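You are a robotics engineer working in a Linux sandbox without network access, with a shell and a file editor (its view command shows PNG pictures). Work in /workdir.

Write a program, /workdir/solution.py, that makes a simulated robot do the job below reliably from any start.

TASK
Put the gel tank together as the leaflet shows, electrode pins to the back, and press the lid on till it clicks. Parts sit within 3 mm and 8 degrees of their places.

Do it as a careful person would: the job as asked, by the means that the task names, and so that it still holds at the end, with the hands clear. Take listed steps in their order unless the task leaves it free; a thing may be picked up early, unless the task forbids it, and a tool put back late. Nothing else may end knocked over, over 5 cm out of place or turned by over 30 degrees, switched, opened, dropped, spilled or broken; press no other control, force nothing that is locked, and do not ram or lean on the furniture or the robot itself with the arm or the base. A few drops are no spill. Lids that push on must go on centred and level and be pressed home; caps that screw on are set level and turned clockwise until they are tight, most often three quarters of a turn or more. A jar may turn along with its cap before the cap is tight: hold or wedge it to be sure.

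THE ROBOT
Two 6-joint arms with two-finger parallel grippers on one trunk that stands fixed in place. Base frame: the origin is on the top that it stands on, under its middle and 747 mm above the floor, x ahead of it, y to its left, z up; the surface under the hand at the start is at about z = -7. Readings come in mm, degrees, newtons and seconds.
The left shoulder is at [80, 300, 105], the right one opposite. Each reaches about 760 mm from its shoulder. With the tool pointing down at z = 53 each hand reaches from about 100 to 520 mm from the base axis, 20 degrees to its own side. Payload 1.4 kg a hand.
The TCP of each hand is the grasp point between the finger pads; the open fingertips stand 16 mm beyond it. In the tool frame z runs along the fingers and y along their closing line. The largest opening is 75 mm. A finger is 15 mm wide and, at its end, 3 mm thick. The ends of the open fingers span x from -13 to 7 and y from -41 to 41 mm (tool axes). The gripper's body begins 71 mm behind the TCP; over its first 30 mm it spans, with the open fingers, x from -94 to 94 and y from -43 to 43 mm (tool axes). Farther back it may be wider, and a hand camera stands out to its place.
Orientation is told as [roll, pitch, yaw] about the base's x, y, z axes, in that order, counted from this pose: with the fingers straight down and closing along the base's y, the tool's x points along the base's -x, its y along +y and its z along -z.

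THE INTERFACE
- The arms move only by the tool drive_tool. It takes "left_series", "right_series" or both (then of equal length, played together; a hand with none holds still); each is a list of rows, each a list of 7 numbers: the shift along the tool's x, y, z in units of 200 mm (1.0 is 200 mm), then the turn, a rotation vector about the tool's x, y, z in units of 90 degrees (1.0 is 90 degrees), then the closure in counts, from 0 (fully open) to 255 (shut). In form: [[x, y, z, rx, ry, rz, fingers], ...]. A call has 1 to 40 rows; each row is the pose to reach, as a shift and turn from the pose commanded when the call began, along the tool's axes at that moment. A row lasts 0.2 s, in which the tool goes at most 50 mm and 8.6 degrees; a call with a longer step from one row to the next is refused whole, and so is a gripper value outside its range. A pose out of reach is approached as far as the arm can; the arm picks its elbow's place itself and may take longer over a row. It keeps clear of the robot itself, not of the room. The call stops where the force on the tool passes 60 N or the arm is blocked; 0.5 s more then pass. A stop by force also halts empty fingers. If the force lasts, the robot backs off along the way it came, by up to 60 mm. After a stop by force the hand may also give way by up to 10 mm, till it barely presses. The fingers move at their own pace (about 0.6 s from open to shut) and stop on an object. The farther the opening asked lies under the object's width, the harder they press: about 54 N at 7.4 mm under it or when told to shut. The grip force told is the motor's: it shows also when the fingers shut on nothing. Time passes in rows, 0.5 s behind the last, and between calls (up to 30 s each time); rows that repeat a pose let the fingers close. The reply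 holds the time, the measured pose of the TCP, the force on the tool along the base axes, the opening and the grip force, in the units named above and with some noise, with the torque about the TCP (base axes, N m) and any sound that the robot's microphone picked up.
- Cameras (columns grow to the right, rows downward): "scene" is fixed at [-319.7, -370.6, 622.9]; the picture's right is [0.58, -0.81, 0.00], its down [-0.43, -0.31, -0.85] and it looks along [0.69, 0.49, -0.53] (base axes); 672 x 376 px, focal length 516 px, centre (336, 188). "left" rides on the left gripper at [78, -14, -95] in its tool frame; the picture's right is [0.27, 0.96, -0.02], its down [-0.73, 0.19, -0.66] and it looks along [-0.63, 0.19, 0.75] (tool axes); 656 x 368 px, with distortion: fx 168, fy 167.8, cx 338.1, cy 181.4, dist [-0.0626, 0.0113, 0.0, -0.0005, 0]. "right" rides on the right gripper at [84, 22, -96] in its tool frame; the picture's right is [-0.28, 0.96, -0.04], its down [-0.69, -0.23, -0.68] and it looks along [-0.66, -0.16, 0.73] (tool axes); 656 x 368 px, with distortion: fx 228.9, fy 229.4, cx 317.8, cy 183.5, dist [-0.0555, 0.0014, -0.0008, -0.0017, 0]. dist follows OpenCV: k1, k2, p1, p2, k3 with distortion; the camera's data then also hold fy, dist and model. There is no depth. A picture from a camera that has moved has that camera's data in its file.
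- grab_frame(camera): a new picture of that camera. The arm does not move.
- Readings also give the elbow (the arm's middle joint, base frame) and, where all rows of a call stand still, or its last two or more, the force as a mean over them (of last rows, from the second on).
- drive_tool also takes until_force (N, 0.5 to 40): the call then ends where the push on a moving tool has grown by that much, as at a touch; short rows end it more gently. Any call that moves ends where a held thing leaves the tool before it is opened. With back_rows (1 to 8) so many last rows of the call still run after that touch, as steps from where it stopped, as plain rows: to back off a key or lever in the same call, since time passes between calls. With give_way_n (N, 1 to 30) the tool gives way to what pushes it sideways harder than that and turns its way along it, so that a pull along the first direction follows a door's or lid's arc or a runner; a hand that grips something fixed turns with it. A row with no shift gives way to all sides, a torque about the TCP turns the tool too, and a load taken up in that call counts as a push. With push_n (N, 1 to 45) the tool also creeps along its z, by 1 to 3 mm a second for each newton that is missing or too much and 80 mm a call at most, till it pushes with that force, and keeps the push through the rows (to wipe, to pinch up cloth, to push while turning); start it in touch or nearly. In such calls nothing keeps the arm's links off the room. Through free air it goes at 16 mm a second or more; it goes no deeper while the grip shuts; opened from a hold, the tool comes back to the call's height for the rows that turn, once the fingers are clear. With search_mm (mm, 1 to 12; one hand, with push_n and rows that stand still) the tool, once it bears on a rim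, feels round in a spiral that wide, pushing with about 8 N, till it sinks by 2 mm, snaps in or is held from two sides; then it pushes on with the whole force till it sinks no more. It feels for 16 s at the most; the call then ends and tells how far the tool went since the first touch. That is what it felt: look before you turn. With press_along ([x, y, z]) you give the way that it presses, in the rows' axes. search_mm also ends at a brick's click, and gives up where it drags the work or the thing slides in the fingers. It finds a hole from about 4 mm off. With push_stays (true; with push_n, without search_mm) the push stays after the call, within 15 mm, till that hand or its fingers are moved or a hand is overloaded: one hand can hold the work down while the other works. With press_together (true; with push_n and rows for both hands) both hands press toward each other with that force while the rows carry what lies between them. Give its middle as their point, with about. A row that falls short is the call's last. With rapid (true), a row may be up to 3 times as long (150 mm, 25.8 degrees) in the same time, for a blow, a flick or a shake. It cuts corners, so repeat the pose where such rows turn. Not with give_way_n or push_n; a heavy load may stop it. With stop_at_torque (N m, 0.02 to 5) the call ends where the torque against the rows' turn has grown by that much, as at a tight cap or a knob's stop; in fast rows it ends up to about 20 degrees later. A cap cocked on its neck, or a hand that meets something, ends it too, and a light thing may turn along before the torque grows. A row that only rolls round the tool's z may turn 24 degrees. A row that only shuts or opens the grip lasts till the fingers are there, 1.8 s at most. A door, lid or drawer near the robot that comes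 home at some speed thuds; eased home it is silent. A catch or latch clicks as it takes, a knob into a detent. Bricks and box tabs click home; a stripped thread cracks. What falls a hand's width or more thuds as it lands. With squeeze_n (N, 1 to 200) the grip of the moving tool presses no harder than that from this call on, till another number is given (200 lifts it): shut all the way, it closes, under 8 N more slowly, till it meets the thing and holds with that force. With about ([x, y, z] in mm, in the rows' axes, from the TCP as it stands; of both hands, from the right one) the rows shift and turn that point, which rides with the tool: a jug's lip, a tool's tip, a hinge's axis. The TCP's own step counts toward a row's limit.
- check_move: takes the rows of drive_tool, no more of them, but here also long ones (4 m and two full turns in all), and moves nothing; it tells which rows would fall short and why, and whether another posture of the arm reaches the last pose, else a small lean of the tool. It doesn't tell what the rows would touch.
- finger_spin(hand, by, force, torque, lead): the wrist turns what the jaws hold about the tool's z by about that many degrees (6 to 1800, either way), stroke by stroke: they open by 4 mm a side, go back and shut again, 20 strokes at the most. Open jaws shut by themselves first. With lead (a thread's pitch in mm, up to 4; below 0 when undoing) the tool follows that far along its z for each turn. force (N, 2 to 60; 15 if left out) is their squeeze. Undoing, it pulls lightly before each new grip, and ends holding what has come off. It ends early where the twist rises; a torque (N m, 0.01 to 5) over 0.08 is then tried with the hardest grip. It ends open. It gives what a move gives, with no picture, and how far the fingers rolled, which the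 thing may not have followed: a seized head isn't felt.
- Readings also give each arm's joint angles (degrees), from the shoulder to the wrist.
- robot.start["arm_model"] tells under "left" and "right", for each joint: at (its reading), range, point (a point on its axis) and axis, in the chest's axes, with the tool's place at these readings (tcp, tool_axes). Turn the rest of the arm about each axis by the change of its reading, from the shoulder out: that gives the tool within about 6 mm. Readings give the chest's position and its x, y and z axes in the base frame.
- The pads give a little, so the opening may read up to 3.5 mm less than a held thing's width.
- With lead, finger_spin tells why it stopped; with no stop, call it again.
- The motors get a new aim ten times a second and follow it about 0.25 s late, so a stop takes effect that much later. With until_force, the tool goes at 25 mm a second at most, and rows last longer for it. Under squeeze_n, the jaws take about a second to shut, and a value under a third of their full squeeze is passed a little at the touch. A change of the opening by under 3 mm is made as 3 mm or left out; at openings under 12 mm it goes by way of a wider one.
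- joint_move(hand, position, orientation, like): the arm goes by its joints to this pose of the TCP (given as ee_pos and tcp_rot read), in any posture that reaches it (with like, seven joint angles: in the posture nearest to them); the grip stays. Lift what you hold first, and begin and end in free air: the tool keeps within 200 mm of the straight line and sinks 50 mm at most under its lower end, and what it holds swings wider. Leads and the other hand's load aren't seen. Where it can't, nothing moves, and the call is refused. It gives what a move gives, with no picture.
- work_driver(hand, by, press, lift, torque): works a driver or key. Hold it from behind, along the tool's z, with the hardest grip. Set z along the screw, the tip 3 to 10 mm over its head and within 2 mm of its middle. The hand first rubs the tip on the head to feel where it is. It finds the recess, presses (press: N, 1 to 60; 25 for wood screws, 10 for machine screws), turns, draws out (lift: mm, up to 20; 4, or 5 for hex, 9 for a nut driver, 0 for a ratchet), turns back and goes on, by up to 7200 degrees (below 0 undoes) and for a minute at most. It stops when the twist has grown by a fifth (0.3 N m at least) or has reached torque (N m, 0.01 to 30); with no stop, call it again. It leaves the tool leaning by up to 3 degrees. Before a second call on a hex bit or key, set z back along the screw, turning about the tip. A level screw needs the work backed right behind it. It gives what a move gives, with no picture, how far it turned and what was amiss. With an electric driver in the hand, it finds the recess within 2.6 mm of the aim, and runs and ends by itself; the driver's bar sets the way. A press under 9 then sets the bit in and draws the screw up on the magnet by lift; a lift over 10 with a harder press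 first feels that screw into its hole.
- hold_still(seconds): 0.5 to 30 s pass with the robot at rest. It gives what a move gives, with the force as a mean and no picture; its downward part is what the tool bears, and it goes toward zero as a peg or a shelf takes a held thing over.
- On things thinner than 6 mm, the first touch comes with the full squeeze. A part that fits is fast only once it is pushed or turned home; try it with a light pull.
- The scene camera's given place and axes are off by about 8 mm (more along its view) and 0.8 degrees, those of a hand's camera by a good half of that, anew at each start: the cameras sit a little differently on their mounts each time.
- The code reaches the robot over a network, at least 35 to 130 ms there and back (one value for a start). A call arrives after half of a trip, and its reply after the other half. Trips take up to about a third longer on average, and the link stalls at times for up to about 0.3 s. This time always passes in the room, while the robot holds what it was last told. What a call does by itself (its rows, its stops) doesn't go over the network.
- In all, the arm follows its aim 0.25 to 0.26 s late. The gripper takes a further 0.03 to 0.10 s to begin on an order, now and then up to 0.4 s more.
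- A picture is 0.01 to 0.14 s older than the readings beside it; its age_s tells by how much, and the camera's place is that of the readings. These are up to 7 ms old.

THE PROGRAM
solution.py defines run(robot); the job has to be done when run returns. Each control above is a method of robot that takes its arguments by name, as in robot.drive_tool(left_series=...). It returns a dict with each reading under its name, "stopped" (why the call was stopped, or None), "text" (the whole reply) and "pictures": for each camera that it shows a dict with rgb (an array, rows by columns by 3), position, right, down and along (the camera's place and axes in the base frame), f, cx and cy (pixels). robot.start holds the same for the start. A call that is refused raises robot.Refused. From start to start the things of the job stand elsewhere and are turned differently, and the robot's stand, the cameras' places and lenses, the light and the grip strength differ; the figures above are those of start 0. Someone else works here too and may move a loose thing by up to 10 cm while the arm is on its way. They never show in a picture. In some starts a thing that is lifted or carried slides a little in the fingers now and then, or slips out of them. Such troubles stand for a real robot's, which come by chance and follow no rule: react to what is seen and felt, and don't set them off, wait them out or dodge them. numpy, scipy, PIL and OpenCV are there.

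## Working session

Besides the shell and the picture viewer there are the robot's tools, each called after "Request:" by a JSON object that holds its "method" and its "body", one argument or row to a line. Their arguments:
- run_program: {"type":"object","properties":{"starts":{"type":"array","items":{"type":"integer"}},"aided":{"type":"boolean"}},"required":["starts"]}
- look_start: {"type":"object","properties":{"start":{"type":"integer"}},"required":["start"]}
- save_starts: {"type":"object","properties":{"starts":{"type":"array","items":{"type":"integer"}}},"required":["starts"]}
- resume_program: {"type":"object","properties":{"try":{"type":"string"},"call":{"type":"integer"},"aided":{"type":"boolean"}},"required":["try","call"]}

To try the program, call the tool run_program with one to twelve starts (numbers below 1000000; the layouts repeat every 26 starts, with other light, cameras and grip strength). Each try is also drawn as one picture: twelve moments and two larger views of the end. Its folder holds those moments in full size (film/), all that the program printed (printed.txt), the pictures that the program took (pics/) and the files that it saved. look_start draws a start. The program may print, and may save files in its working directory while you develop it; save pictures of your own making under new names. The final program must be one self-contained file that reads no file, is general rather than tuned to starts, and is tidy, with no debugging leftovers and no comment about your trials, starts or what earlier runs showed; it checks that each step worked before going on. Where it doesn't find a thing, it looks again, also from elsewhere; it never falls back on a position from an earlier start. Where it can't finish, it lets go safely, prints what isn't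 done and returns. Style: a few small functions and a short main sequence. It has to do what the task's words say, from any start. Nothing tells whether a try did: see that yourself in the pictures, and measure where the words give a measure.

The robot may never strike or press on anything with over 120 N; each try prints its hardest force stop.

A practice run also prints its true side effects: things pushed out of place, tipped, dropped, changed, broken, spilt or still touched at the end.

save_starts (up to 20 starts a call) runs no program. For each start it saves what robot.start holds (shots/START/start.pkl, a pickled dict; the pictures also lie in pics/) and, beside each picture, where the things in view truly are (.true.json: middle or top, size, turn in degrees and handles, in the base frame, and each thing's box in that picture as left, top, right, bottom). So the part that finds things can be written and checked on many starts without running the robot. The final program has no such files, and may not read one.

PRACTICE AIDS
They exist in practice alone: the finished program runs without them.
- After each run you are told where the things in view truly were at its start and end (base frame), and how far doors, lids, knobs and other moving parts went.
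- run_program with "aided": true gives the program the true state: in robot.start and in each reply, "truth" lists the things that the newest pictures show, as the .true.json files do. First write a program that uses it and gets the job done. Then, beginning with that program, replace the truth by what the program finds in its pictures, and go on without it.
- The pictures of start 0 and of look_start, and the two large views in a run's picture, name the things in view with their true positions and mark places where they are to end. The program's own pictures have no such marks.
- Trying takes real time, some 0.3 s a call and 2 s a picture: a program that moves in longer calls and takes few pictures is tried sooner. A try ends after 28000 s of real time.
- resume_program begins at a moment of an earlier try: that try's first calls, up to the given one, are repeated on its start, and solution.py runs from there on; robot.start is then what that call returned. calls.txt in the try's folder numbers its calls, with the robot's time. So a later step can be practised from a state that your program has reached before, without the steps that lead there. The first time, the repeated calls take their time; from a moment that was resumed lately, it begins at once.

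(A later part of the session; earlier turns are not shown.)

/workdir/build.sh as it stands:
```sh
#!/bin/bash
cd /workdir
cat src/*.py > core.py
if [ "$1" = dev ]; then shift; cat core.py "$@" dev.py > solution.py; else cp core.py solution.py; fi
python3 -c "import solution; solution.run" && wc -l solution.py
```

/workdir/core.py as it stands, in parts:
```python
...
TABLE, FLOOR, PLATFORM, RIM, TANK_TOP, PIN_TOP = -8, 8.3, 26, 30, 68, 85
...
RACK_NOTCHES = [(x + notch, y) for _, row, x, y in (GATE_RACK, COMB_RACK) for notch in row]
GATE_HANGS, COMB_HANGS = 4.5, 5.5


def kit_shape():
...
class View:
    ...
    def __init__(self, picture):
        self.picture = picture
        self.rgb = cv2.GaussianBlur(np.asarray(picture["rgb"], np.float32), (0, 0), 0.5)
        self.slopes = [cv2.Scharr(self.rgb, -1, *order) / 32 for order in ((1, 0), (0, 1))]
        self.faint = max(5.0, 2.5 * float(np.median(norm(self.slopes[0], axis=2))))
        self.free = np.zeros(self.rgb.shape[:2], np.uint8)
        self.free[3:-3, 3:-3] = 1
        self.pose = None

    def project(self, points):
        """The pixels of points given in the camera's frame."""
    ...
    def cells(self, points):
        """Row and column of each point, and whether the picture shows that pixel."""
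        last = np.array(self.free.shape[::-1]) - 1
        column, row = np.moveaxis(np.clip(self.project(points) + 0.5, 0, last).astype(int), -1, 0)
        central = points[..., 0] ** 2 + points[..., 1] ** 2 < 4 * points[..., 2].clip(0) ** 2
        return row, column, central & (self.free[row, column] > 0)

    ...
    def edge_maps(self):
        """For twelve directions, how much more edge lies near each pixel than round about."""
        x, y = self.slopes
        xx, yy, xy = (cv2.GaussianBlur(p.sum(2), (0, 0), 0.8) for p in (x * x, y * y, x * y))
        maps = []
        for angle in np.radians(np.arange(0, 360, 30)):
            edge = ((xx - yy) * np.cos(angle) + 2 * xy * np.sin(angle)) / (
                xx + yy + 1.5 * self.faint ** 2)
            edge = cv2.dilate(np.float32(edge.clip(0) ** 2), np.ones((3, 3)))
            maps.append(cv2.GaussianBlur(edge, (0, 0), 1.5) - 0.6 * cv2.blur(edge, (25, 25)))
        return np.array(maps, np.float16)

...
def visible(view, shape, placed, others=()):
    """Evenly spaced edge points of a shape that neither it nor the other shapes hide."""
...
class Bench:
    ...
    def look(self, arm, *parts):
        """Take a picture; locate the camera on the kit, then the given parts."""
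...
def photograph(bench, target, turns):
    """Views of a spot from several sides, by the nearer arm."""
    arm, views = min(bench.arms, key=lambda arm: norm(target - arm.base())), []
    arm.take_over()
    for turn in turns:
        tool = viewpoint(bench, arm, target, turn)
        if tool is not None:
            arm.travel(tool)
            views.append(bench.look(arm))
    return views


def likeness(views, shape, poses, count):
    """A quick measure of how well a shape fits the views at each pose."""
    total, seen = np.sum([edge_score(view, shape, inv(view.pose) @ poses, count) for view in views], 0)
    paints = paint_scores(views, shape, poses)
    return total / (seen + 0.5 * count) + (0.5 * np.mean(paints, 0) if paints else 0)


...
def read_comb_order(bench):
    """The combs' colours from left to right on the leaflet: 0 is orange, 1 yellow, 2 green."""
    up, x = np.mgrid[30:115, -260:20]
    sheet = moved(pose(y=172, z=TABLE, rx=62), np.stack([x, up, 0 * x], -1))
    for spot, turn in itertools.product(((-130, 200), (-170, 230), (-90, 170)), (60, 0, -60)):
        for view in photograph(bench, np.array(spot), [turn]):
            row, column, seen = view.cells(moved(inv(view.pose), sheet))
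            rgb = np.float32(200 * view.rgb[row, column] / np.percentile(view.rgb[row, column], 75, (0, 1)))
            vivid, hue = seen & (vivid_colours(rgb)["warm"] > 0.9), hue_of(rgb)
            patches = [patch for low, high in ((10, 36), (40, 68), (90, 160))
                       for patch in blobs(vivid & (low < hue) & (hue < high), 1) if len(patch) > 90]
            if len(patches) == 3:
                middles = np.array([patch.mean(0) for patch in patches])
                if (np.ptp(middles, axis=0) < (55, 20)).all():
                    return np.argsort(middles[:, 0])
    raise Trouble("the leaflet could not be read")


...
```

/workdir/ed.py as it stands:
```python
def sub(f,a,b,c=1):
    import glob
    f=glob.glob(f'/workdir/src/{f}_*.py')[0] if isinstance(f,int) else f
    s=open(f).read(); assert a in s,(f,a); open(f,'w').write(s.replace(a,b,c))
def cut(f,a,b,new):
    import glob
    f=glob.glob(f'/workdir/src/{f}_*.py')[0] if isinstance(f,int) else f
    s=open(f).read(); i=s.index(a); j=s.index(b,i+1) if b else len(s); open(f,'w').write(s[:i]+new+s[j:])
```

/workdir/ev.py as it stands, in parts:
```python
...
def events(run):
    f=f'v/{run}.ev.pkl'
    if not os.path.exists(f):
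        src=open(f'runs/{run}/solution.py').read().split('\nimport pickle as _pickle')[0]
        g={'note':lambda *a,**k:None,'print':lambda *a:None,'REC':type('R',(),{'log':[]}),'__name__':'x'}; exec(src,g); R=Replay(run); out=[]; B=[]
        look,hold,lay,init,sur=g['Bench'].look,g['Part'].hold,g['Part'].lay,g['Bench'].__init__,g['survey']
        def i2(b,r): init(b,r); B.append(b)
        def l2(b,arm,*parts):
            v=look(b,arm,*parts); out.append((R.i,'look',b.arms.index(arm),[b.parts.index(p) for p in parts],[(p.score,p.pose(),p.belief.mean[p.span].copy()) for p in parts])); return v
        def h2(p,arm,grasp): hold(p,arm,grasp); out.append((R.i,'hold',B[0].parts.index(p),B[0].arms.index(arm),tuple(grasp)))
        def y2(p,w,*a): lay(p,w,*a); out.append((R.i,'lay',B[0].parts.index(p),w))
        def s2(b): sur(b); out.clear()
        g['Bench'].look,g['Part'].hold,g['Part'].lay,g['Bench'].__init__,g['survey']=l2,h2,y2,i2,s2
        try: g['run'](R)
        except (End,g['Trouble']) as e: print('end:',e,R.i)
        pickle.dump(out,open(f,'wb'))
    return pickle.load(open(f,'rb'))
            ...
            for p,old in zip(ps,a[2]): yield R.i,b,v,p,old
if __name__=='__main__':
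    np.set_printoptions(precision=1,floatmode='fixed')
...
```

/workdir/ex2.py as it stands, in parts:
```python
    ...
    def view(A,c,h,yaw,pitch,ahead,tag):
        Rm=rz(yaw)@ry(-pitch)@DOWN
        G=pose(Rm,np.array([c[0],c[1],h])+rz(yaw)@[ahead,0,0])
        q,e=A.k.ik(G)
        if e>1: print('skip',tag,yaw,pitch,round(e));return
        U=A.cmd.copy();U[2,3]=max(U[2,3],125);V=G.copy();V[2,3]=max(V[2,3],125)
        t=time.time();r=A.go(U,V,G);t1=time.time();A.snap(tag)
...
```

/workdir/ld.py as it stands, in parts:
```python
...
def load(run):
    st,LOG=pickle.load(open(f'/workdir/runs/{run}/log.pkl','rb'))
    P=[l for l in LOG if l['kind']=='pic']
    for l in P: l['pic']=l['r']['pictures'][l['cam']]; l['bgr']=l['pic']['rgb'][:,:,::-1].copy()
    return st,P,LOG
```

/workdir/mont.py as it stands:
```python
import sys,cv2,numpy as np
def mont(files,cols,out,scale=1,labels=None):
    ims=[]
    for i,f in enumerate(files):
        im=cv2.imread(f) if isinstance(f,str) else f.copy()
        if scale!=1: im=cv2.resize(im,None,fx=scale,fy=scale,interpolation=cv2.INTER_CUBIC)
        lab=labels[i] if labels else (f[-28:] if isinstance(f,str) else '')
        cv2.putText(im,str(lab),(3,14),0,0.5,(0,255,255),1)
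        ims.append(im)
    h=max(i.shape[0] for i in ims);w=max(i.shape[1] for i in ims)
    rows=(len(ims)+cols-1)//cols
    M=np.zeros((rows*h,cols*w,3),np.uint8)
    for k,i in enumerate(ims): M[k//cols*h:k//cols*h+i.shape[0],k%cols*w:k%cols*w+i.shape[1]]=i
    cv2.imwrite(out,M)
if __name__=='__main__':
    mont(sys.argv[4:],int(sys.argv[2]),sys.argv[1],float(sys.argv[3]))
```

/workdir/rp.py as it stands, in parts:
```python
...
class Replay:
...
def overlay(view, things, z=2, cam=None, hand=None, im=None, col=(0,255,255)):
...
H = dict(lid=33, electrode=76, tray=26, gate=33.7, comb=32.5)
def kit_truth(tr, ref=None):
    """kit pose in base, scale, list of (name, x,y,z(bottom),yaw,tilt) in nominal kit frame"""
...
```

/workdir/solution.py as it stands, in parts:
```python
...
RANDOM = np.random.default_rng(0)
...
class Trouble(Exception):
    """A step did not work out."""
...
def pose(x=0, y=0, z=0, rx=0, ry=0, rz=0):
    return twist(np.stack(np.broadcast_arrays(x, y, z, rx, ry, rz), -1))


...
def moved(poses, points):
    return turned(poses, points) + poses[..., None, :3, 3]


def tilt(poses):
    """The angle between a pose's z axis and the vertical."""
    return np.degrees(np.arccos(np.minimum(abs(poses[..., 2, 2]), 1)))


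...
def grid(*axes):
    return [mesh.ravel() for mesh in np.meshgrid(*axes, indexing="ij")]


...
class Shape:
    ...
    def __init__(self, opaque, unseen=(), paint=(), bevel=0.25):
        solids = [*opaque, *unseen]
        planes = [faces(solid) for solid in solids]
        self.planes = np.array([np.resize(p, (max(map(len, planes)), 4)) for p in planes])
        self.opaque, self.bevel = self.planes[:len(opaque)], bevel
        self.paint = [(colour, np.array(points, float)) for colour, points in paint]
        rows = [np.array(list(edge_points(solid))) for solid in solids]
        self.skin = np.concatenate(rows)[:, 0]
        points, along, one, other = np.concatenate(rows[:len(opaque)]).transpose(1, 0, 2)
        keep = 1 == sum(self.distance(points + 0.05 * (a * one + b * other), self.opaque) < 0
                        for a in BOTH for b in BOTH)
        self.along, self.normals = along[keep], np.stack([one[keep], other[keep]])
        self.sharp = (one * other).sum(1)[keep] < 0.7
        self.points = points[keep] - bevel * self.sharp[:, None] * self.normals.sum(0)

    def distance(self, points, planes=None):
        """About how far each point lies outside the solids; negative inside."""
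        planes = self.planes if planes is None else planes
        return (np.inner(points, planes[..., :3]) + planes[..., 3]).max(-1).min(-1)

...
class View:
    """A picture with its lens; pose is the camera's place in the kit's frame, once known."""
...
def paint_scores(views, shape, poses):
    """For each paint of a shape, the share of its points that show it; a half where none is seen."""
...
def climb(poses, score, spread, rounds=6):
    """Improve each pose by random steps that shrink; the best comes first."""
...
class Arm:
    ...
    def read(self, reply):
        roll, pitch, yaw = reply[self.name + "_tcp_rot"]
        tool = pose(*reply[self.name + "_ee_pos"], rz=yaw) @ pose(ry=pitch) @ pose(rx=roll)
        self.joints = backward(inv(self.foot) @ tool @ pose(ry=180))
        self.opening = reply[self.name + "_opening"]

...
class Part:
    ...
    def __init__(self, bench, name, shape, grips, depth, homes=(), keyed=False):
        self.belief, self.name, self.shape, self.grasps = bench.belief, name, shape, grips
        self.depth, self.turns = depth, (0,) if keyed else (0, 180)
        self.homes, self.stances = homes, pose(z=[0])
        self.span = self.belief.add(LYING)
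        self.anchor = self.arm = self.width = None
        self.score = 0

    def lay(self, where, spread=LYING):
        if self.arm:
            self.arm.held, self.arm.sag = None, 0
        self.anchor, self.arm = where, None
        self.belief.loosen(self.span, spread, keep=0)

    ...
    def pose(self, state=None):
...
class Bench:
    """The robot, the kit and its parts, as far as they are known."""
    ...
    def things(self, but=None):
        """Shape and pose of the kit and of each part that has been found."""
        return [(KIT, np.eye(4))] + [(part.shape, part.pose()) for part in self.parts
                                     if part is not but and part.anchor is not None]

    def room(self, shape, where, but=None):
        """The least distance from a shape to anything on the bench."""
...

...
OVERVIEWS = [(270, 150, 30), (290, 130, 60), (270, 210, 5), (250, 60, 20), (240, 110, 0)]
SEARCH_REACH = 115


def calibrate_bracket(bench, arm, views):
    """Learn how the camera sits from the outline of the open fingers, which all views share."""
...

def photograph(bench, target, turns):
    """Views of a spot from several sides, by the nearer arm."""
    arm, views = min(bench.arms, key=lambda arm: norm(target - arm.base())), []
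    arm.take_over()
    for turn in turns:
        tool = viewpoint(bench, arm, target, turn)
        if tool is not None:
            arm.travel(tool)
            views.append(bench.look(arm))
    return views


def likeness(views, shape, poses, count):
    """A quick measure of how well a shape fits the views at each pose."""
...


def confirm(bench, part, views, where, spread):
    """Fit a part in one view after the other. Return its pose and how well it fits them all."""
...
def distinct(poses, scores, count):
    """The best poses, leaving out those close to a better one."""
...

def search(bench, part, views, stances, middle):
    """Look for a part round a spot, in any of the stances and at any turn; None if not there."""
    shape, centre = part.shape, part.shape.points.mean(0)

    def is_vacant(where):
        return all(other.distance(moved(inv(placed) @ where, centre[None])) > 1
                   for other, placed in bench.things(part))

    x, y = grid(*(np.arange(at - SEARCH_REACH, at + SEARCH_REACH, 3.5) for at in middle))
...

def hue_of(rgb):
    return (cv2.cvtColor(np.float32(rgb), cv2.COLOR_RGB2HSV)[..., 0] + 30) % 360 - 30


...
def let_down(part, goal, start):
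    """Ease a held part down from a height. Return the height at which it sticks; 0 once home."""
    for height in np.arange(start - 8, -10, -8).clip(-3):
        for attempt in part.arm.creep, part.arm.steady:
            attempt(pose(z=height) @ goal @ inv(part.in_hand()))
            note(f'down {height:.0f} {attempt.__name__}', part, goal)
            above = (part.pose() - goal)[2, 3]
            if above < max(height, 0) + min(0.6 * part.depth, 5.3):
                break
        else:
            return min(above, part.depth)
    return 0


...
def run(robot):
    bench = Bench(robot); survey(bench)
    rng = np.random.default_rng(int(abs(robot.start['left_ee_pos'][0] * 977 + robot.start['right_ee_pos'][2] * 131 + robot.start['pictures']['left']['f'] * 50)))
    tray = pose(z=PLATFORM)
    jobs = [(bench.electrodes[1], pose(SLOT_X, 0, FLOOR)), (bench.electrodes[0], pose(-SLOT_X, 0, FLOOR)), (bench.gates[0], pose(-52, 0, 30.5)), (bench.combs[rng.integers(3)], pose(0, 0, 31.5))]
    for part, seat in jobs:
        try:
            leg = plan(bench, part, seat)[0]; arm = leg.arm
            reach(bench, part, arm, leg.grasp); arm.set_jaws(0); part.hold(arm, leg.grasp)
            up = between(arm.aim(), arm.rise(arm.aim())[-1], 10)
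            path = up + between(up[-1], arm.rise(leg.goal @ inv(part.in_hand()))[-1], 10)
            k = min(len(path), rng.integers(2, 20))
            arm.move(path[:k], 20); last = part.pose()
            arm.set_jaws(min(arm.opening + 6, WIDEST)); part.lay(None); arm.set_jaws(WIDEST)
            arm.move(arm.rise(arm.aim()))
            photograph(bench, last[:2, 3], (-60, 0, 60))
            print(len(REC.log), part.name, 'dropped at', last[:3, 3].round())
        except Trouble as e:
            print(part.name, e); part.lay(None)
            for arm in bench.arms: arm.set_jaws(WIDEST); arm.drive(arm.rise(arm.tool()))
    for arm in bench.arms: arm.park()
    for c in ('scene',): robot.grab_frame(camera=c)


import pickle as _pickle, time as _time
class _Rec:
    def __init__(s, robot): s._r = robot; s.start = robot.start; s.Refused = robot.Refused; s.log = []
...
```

View /workdir/v/a.png

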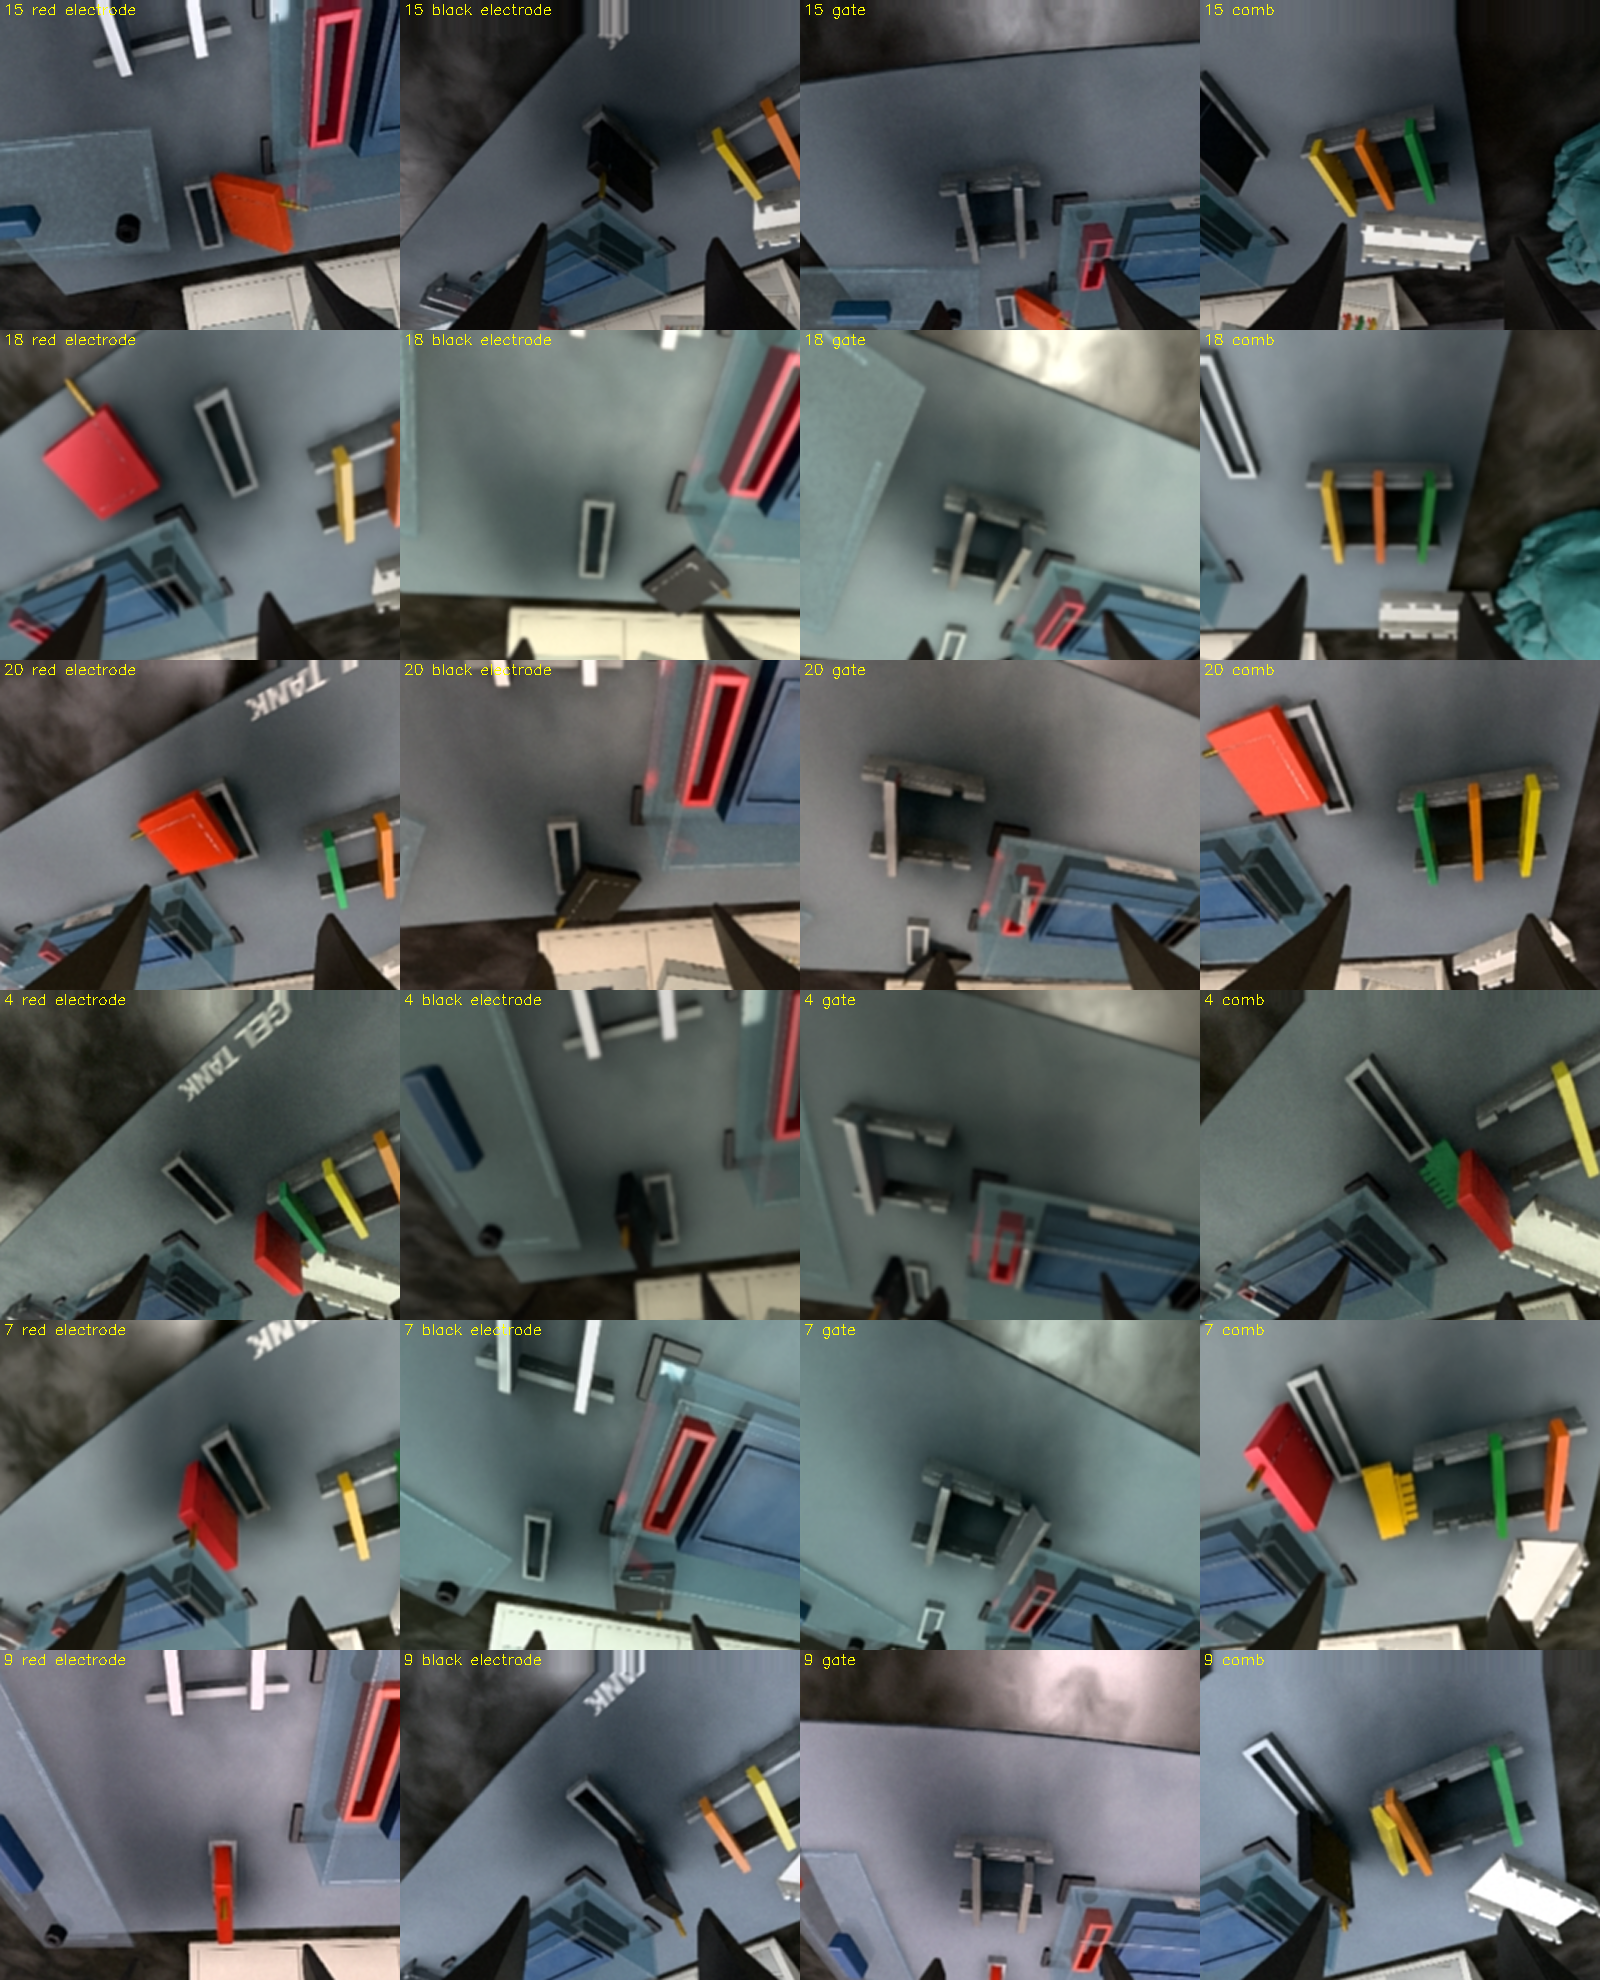

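```bash
cd /workdir
python3 - <<'EOF'
from ed import *
sub(1,'        self.skin = np.concatenate(rows)[:, 0]\n','        self.skin, self.corners = np.concatenate(rows)[:, 0], [np.vstack(solid) for solid in solids]\n')
sub(4,'        self.homes, self.stances = homes, pose(z=[0])\n','        self.homes = list(homes)\n')
sub(5,'SEARCH_REACH = 115\n','''SEARCH_REACH = 115
UPRIGHT = [pose()]
FALLEN = [*pose(ry=range(-90, 91, 15)), *pose(rx=(-90, -40, -20, 20, 40, 90))]
''')
cut(5,'def search(','def hue_of','''def relief(bench, but, corner):
    """A map of the height of everything on the bench, from a corner on and a millimetre a pixel."""
    heights = np.zeros((600, 600), np.float32)
    solids = [moved(where, solid) for shape, where in bench.things(but) for solid in shape.corners]
    for solid in sorted(solids, key=lambda solid: solid[:, 2].max()):
        cv2.fillConvexPoly(heights, cv2.convexHull(np.int32(solid[:, :2] - corner)), solid[:, 2].max())
    return heights


def sweep(bench, part, views, stances, middle):
    """The likeliest poses of a part that lies round a spot, on the board or on other things."""
    shape, heights = part.shape, relief(bench, part, middle - 300)
    steps = np.arange(-SEARCH_REACH, SEARCH_REACH, 3.5)
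    poses, scores = [], []
    for stance, turn in itertools.product(stances, range(0, 360 // len(part.turns), 6)):
        lying = pose(*RANDOM.uniform(-2, 2, 2), rz=turn) @ stance @ pose(*-shape.points.mean(0))
        x, y = grid(steps, steps)
        skin = moved(lying, shape.skin[::1 + len(shape.skin) // 200])
        under = heights[np.int32(300 + y[:, None] + skin[:, 1]), np.int32(300 + x[:, None] + skin[:, 0])]
        low, high = -skin[:, 2].min(), (under - skin[:, 2]).max(1)
        tries = pose(*middle) @ np.vstack([pose(x, y, low), pose(x, y, high)[abs(high - low) > 3]]) @ lying
        if shape.paint:
            tries = tries[np.argsort(-sum(paint_scores(views, shape, tries)))[:600]]
        fit = likeness(views, shape, tries, 48)
        best = np.argsort(-fit)[:100]
        poses.append(tries[best])
        scores.append(fit[best])
    return distinct(np.concatenate(poses), np.concatenate(scores), 20 + 4 * len(stances))


def search(bench, part, views, stances, middle):
    """Look for a part round a spot, in any of the stances and at any turn; None if not there."""
    shape, centre = part.shape, part.shape.points.mean(0)

    def is_vacant(where):
        return all(other.distance(moved(inv(placed) @ where, centre[None])) > 1
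                   for other, placed in bench.things(part))

    rocking = 3 if stances is FALLEN or np.ptp(shape.skin[:, 0]) > 100 else 0.7
    spread = [2, 2, rocking, rocking, rocking, 2.5]
    poses = climb(sweep(bench, part, views, stances, middle),
                  lambda tries: likeness(views, shape, tries, 150), spread)
    poses = [where for where in distinct(poses, -np.arange(len(poses)), 100) if is_vacant(where)]
    homes = [home for home in part.homes if norm(home[:2, 3] - middle) < SEARCH_REACH]
    sightings = []
    for where in homes + poses[:3 + len(stances)]:
        where, fit = confirm(bench, part, views, where, spread)
        paints = paint_scores(views, shape, where) or [1]
        if fit > 0.45 and min(paints) > 0.4 and is_vacant(where):
            sightings.append((fit + np.mean(paints), where))
    return max(sightings, key=lambda sighting: sighting[0], default=(0, None))[1]


def locate(bench, parts, spots, stances=UPRIGHT):
    """Find the parts, first at the given spots, then all over the bench. Return the last views."""
    others = sorted(itertools.product((-330, -150, 0, 150, 330), (-90, 90)),
                    key=lambda other: norm(np.subtract(other, spots[0])))
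    for spot in np.array([*spots, *others]):
        views = photograph(bench, spot, (-60, 0, 60))
        for part in parts:
            if part.anchor is None and views:
                part.lay(search(bench, part, views, stances, spot))
        if all(part.anchor is not None for part in parts):
            return views
    raise Trouble(f"the {parts[0].name} was not found")


''')
EOF
./build.sh dev
cat > dr.py <<'EOF'
"""cache the drop cases of a run of ex6: bench state + views"""
import sys,os,copy
from rp import *
def drops(run):
    f=f'v/{run}.drops.pkl'
    if not os.path.exists(f):
        src=open(f'runs/{run}/solution.py').read().split('\nimport pickle as _pickle')[0]
        R=Replay(run); out=[]; S={}
        def pr(*a):
            if 'dropped at' not in a: return
            b=S['b']; tr=R.log[R.i-3][2]['truth']
            out.append(dict(run=run,i=R.i,k=S['k'],name=a[1],spot=a[3][:2],views=[(v.picture,v.pose,v.free) for v in S['v']],mean=b.belief.mean.copy(),cov=b.belief.cov.copy(),
              joints=[x.joints for x in b.arms],anchors=[p.anchor for p in b.parts],truth=kit_truth(tr,R.start['truth'])[2]))
        g={'note':lambda *a,**k:None,'print':pr,'REC':type('R',(),{'log':[]}),'__name__':'x'}; exec(src,g)
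        ph,hold=g['photograph'],g['Part'].hold
        def p2(b,*a): S['b']=b; S['v']=ph(b,*a); return S['v']
        def h2(p,*a): S['k']=S['b'].parts.index(p); hold(p,*a)
        g['photograph'],g['Part'].hold=p2,h2
        try: g['run'](R)
        except End as e: print(e)
        pickle.dump(out,open(f,'wb'))
    return pickle.load(open(f,'rb'))
def state(c):
    b=Bench(Replay(c['run'])); b.belief.mean,b.belief.cov=c['mean'].copy(),c['cov'].copy()
    for a,j in zip(b.arms,c['joints']): a.joints=j
    for p,a in zip(b.parts,c['anchors']): p.anchor=a
    V=[]
    for pic,w,free in c['views']: v=View(pic); v.pose,v.free=w,free; V.append(v)
    return b,b.parts[c['k']],V
if __name__=='__main__':
    for r in sys.argv[1:]: print(r,len(drops(r.replace('runs/',''))))
EOF
(python3 dr.py runs/017_start{4,7,9} &) ; python3 dr.py runs/017_start{15,18,20}; sleep 5
cat > t20.py <<'EOF'
from dr import *
import time
for run in sys.argv[1:]:
    run=run.replace('runs/',''); found={}
    for c in drops(run):
        b,p,V=state(c); t=time.time(); L=[]
        for k,w in found.items(): b.parts[k].lay(w)
        def spy(*a):
            r=confirm(*a); L.append((r[1],np.mean(paint_scores(V,p.shape,r[0]) or [1]),r[0])); return r
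        core.confirm=spy
        w=found[c['k']]=search(b,p,V,FALLEN,c['spot'])
        h=[v for k,v in H.items() if k in p.name][0]; mid=lambda w:moved(w,np.array([[0,0,h/2]]))[0]
        ref=mid(w)[:2] if w is not None else c['spot']
        T=min((t for t in c['truth'] if p.name in t[0]),key=lambda t:norm(np.array(t[1:3])-ref))
        L.sort(key=lambda l:-l[0]-l[1])
        print(run[9:],p.name[:5],'%.0fs'%(time.time()-t),'true',np.array([T[1],T[2],T[3]+h/2,T[5]]).round(),'got',None if w is None else (np.r_[mid(w),tilt(w)].round(),round(b.room(p.shape,w,p),1)),['%.2f+%.2f'%l[:2] for l in L[:3]],flush=True)
    pickle.dump(found,open(f'v/{run}.found.pkl','wb'))
EOF
(python3 t20.py runs/017_start{4,7} > v/o1.txt 2>&1 &) ; timeout 400 python3 t20.py runs/017_start{20,18}; cat v/o1.txt
```

```text
1392 solution.py
runs/017_start15 4
runs/017_start18 4
runs/017_start20 4
runs/017_start4 4
runs/017_start7 4
runs/017_start9 4
20 red e 44s true [-134.  -90.   10.  103.] got (array([-134.,  -90.,   11.,   78.]), np.float64(-0.2)) ['0.79+0.97', '0.79+0.97', '0.78+0.97']
20 black 48s true [155. 128.  13.  90.] got (array([157., 128.,  14.,  89.]), np.float64(-0.3)) ['0.67+0.98', '0.66+0.98', '0.58+0.86']
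20 gate 76s true [105. -20.  36.  50.] got (array([-3., 67., 65., 56.]), np.float64(2.3)) ['0.63+1.00', '0.58+1.00', '0.57+1.00']
20 comb 18s true [-237.  -31.   21.    0.] got (array([-237.,  -30.,   21.,    1.]), np.float64(-0.6)) ['0.74+0.99', '0.72+0.99', '0.65+0.99']
18 red e 48s true [ -91. -119.    6.   90.] got (array([ -91., -119.,    7.,   89.]), np.float64(0.2)) ['0.79+0.93', '0.76+0.93', '0.76+0.93']
18 black 50s true [ 85. 130.   6.  90.] got (array([ 85., 130.,   5.,  88.]), np.float64(-1.4)) ['0.64+0.67', '0.32+0.79', '0.39+0.70']
18 gate 80s true [157. -57.  28.  12.] got (array([158., -58.,  29.,  12.]), np.float64(0.0)) ['0.57+1.00', '0.54+1.00', '0.51+1.00']
18 comb 19s true [-269.  -30.   22.    0.] got (array([-270.,  -30.,   21.,    0.]), np.float64(-0.8)) ['0.69+0.99', '0.69+0.99', '0.69+0.99']
4 red e 45s true [-203.    4.   28.   90.] got (array([-203.,    3.,   28.,   90.]), np.float64(-0.4)) ['0.72+0.83', '0.68+0.83', '0.71+0.56']
4 black 48s true [194.  78.  38.   0.] got (array([194.,  78.,  37.,   2.]), np.float64(-1.3)) ['0.49+0.98', '0.43+0.99', '0.28+0.96']
4 gate 79s true [ 77.   1.  25. 180.] got (array([19., 84., 58., 56.]), np.float64(7.8)) ['0.55+1.00', '0.55+1.00', '0.54+1.00']
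4 comb 18s true [-270.  -30.   22.    0.] got (array([-280.,  -30.,   27.,   43.]), np.float64(-2.2)) ['0.80+0.99', '0.58+0.99', '0.55+0.85']
7 red e 48s true [-152.  -79.   38.    0.] got (array([-152.,  -79.,   38.,    1.]), np.float64(-0.8)) ['0.70+0.99', '0.67+0.99', '0.67+0.99']
7 black 51s true [ 68. 121.   5.  90.] got (array([ 68., 120.,   5.,  90.]), np.float64(-0.2)) ['0.70+0.70', '0.67+0.73', '0.64+0.70']
7 gate 77s true [130. -56.  15.  29.] got (array([39., 43., 79., 57.]), np.float64(0.5)) ['0.63+1.00', '0.50+1.00', '0.50+1.00']
```

```bash
cd /workdir && cat > t21.py <<'EOF'
from dr import *
ims=[]
for a in sys.argv[1:]:
    n,k=a.split(':'); run=n if '_' in n else '017_start'+n; c=drops(run)[int(k)]; b,p,V=state(c); w=pickle.load(open(f'v/{run}.found.pkl','rb'))[c['k']]
    for v in V:
        z=3; im=overlay(v,b.things()+([(p.shape,w)] if w is not None else []),z); m=cv2.dilate((im==(0,255,0)).all(2).astype(np.uint8),np.ones((2,2))); im[m>0]=(0,255,0)
        u=v.project(moved(inv(v.pose),np.array([[*c['spot'],20.]])))[0]; ims.append(cv2.getRectSubPix(im,(660,480),tuple(u*z)))
mont(ims,3,'v/a.png',1)
EOF
sleep 15; python3 t21.py 20:2 7:2 4:3
```

```text
(no output)
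```

View /workdir/v/a.png

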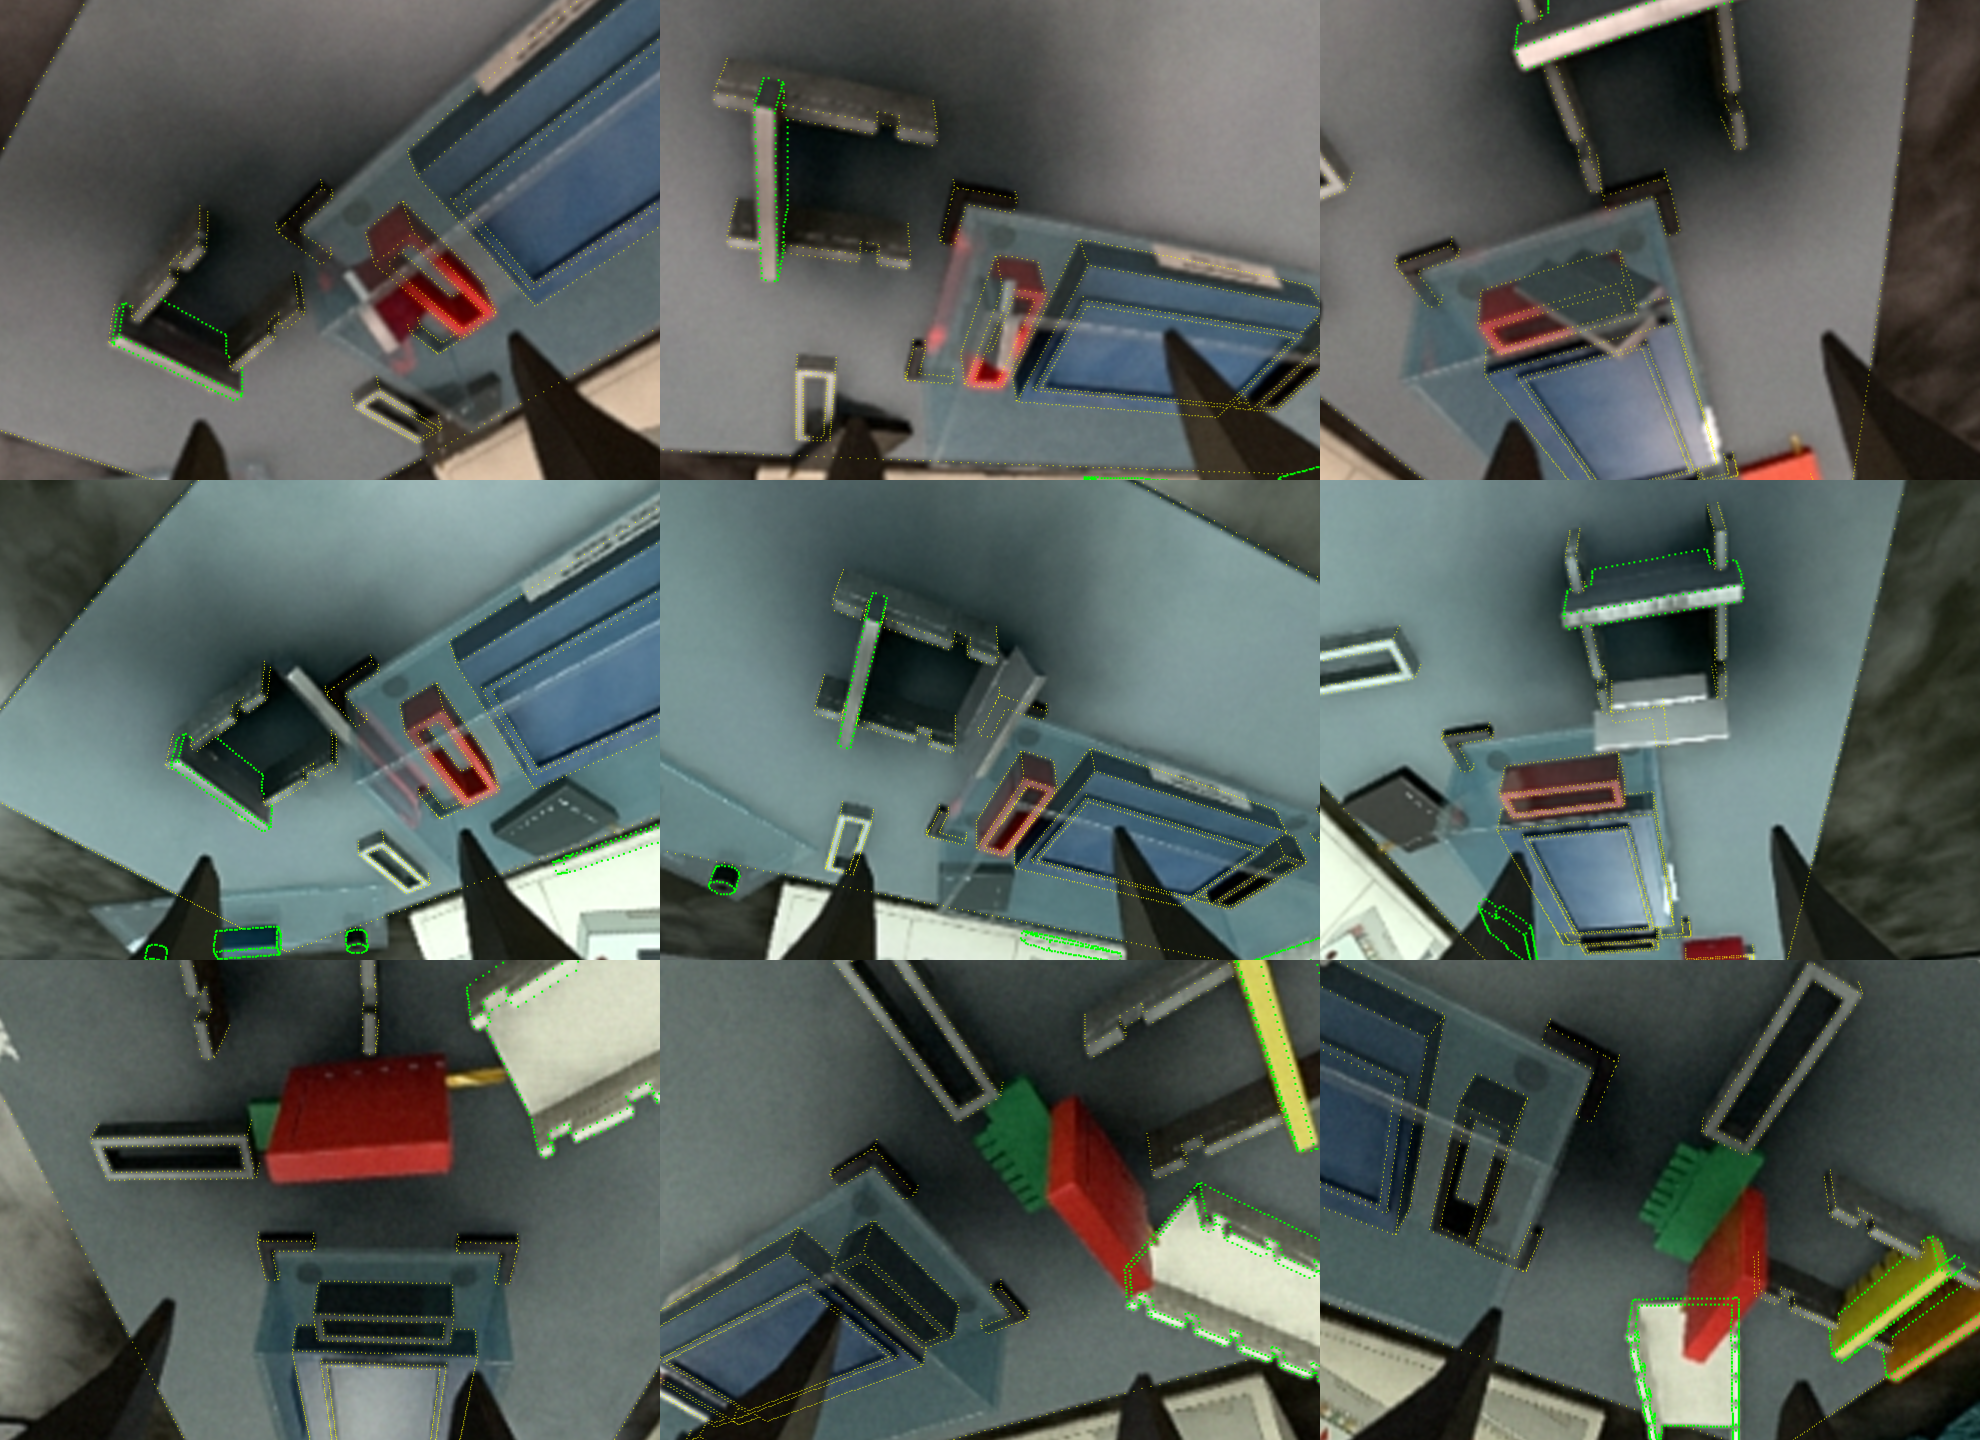

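```bash
cd /workdir && python3 - <<'EOF'
from ed import *
sub(2,'        self.pose = None\n','        self.known, self.pose = np.zeros_like(self.free), None\n')
sub(2,'''        """For twelve directions, how much more edge lies near each pixel than round about."""
        x, y = self.slopes
''','''        """For twelve directions, how much more unexplained edge is near each pixel than round about."""
        x, y = self.slopes * (1 - cv2.dilate(self.known, np.ones((5, 5))))[..., None]
''')
sub(1,'GATE_HANGS, COMB_HANGS = 4.5, 5.5\n','GATE_HANGS, COMB_HANGS = 4.5, 5.5\nLEAFLET = pose(y=172, z=TABLE, rx=62)\n')
sub(5,'moved(pose(y=172, z=TABLE, rx=62), np','moved(LEAFLET, np')
sub(5,'def likeness(','''def discount(bench, view):
    """Mark the edges in a view that the leaflet and the things already found explain."""
    points = [moved(LEAFLET, np.stack(grid(range(-240, 300, 3), range(-15, 300, 3), 0), 1))]
    points += [moved(where, shape.points[visible(view, shape, inv(view.pose) @ where)])
               for shape, where in bench.things()]
    view.known[view.cells(moved(inv(view.pose), np.vstack(points)))[:2]] = 1


def likeness(''')
sub(5,'            views.append(bench.look(arm))\n','            views.append(bench.look(arm))\n            discount(bench, views[-1])\n')
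sub(5,'sightings.append((fit + np.mean(paints), where))','sightings.append((fit + 2 * likeness(views, shape, where[None], 150)[0], where))')
sub('t20.py',"        def spy(*a):","        for v in V: discount(b,v)\n        def spy(*a):")
sub('t20.py',"np.mean(paint_scores(V,p.shape,r[0]) or [1])","2*likeness(V,p.shape,r[0][None],150)[0]")
sub('t20.py',"b,p,V=state(c); t=","b,p,V=state(c)\n        if os.environ.get('ONLY','') not in p.name and c['k'] in OLD: found[c['k']]=OLD[c['k']]; continue\n        t=")
sub('t20.py',"found={}\n","found={}; f=f'v/{run}.found.pkl'; OLD=pickle.load(open(f,'rb')) if os.path.exists(f) else {}\n")
EOF
./build.sh dev; (python3 t20.py runs/017_start{4,7,9} > v/o1.txt 2>&1 &) ; timeout 570 python3 t20.py runs/017_start{20,18,15} | sed 's/array//; s/np.float64//'; cat v/o1.txt | sed 's/array//; s/np.float64//'
```

```text
1402 solution.py
20 red e 46s true [-134.  -90.   10.  103.] got (([-134.,  -90.,   11.,   78.]), (0.0)) ['0.81+1.61', '0.80+1.60', '0.79+1.60']
20 black 47s true [155. 128.  13.  90.] got (([156., 127.,  14.,  89.]), (-0.1)) ['0.65+1.34', '0.64+1.34', '0.48+1.21']
20 gate 78s true [105. -20.  36.  50.] got (([  3., -55.,  19.,  30.]), (-3.9)) ['0.54+0.55', '0.62+0.39', '0.54+0.39']
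20 comb 18s true [-237.  -31.   21.    0.] got (([-237.,  -30.,   21.,    1.]), (-0.6)) ['0.65+1.52', '0.63+1.54', '0.63+1.52']
18 red e 47s true [ -91. -119.    6.   90.] got (([ -91., -119.,    7.,   89.]), (0.1)) ['0.77+1.77', '0.77+1.78', '0.76+1.77']
18 black 49s true [ 85. 130.   6.  90.] got (([ 85., 130.,   6.,  89.]), (-0.4)) ['0.61+1.28', '0.53+1.28', '0.55+1.01']
18 gate 79s true [157. -57.  28.  12.] got (([158., -58.,  29.,  12.]), (0.1)) ['0.57+0.47', '0.57+0.47', '0.55+0.47']
18 comb 18s true [-269.  -30.   22.    0.] got (([-270.,  -30.,   21.,    0.]), (-0.8)) ['0.69+1.61', '0.69+1.61', '0.67+1.60']
15 red e 49s true [133.  77.  30.  42.] got (([132.,  77.,  31.,  42.]), (-0.7)) ['0.70+1.39', '0.60+1.07', '0.45+1.20']
15 black 47s true [-175.  -86.   37.    0.] got (([-175.,  -85.,   38.,    0.]), (-0.2)) ['0.66+1.41', '0.66+1.40', '0.56+1.41']
15 gate 76s true [157. -61.  21.   0.] got (([157., -60.,  21.,   2.]), (-0.1)) ['0.67+0.47', '0.65+0.47', '0.64+0.43']
4 red e 46s true [-203.    4.   28.   90.] got (([-203.,    4.,   28.,   89.]), (-0.5)) ['0.70+1.44', '0.70+1.43', '0.69+1.15']
4 black 48s true [194.  78.  38.   0.] got (([195.,  78.,  37.,   0.]), (-1.0)) ['0.50+1.39', '0.48+1.39', '0.43+1.39']
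4 gate 82s true [ 77.   1.  25. 180.] got (([ 10., -56.,  26.,  20.]), (-2.5)) ['0.54+0.43', '0.56+0.39', '0.54+0.38']
4 comb 19s true [-179.  -19.    3.   90.] got None ['0.80+1.03', '0.43+1.02', '0.42+0.91']
7 red e 47s true [-152.  -79.   38.    0.] got (([-152.,  -79.,   37.,    1.]), (-0.8)) ['0.70+1.58', '0.68+1.58', '0.67+1.59']
7 black 49s true [ 68. 121.   5.  90.] got (([ 68., 120.,   5.,  90.]), (-0.6)) ['0.66+1.29', '0.62+1.28', '0.63+1.26']
7 gate 75s true [130. -56.  15.  29.] got (([130., -58.,  15.,  26.]), (-1.6)) ['0.62+0.61', '0.60+0.60', '0.60+0.60']
7 comb 18s true [-196.  -24.    7.   75.] got (([-196.,  -25.,    8.,   75.]), (0.7)) ['0.68+1.85', '0.64+1.87', '0.66+1.85']
9 red e 47s true [175.  85.  38.   0.] got (([175.,  86.,  38.,   1.]), (-0.4)) ['0.70+1.34', '0.69+1.34', '0.61+1.34']
9 black 47s true [-178.  -34.   46.   22.] got (([-177.,  -33.,   45.,   21.]), (-0.4)) ['0.63+1.52', '0.62+1.53', '0.61+1.52']
9 gate 71s true [158. -58.  28.  14.] got (([158., -58.,  29.,  15.]), (-0.1)) ['0.62+0.47', '0.60+0.47', '0.59+0.47']
```

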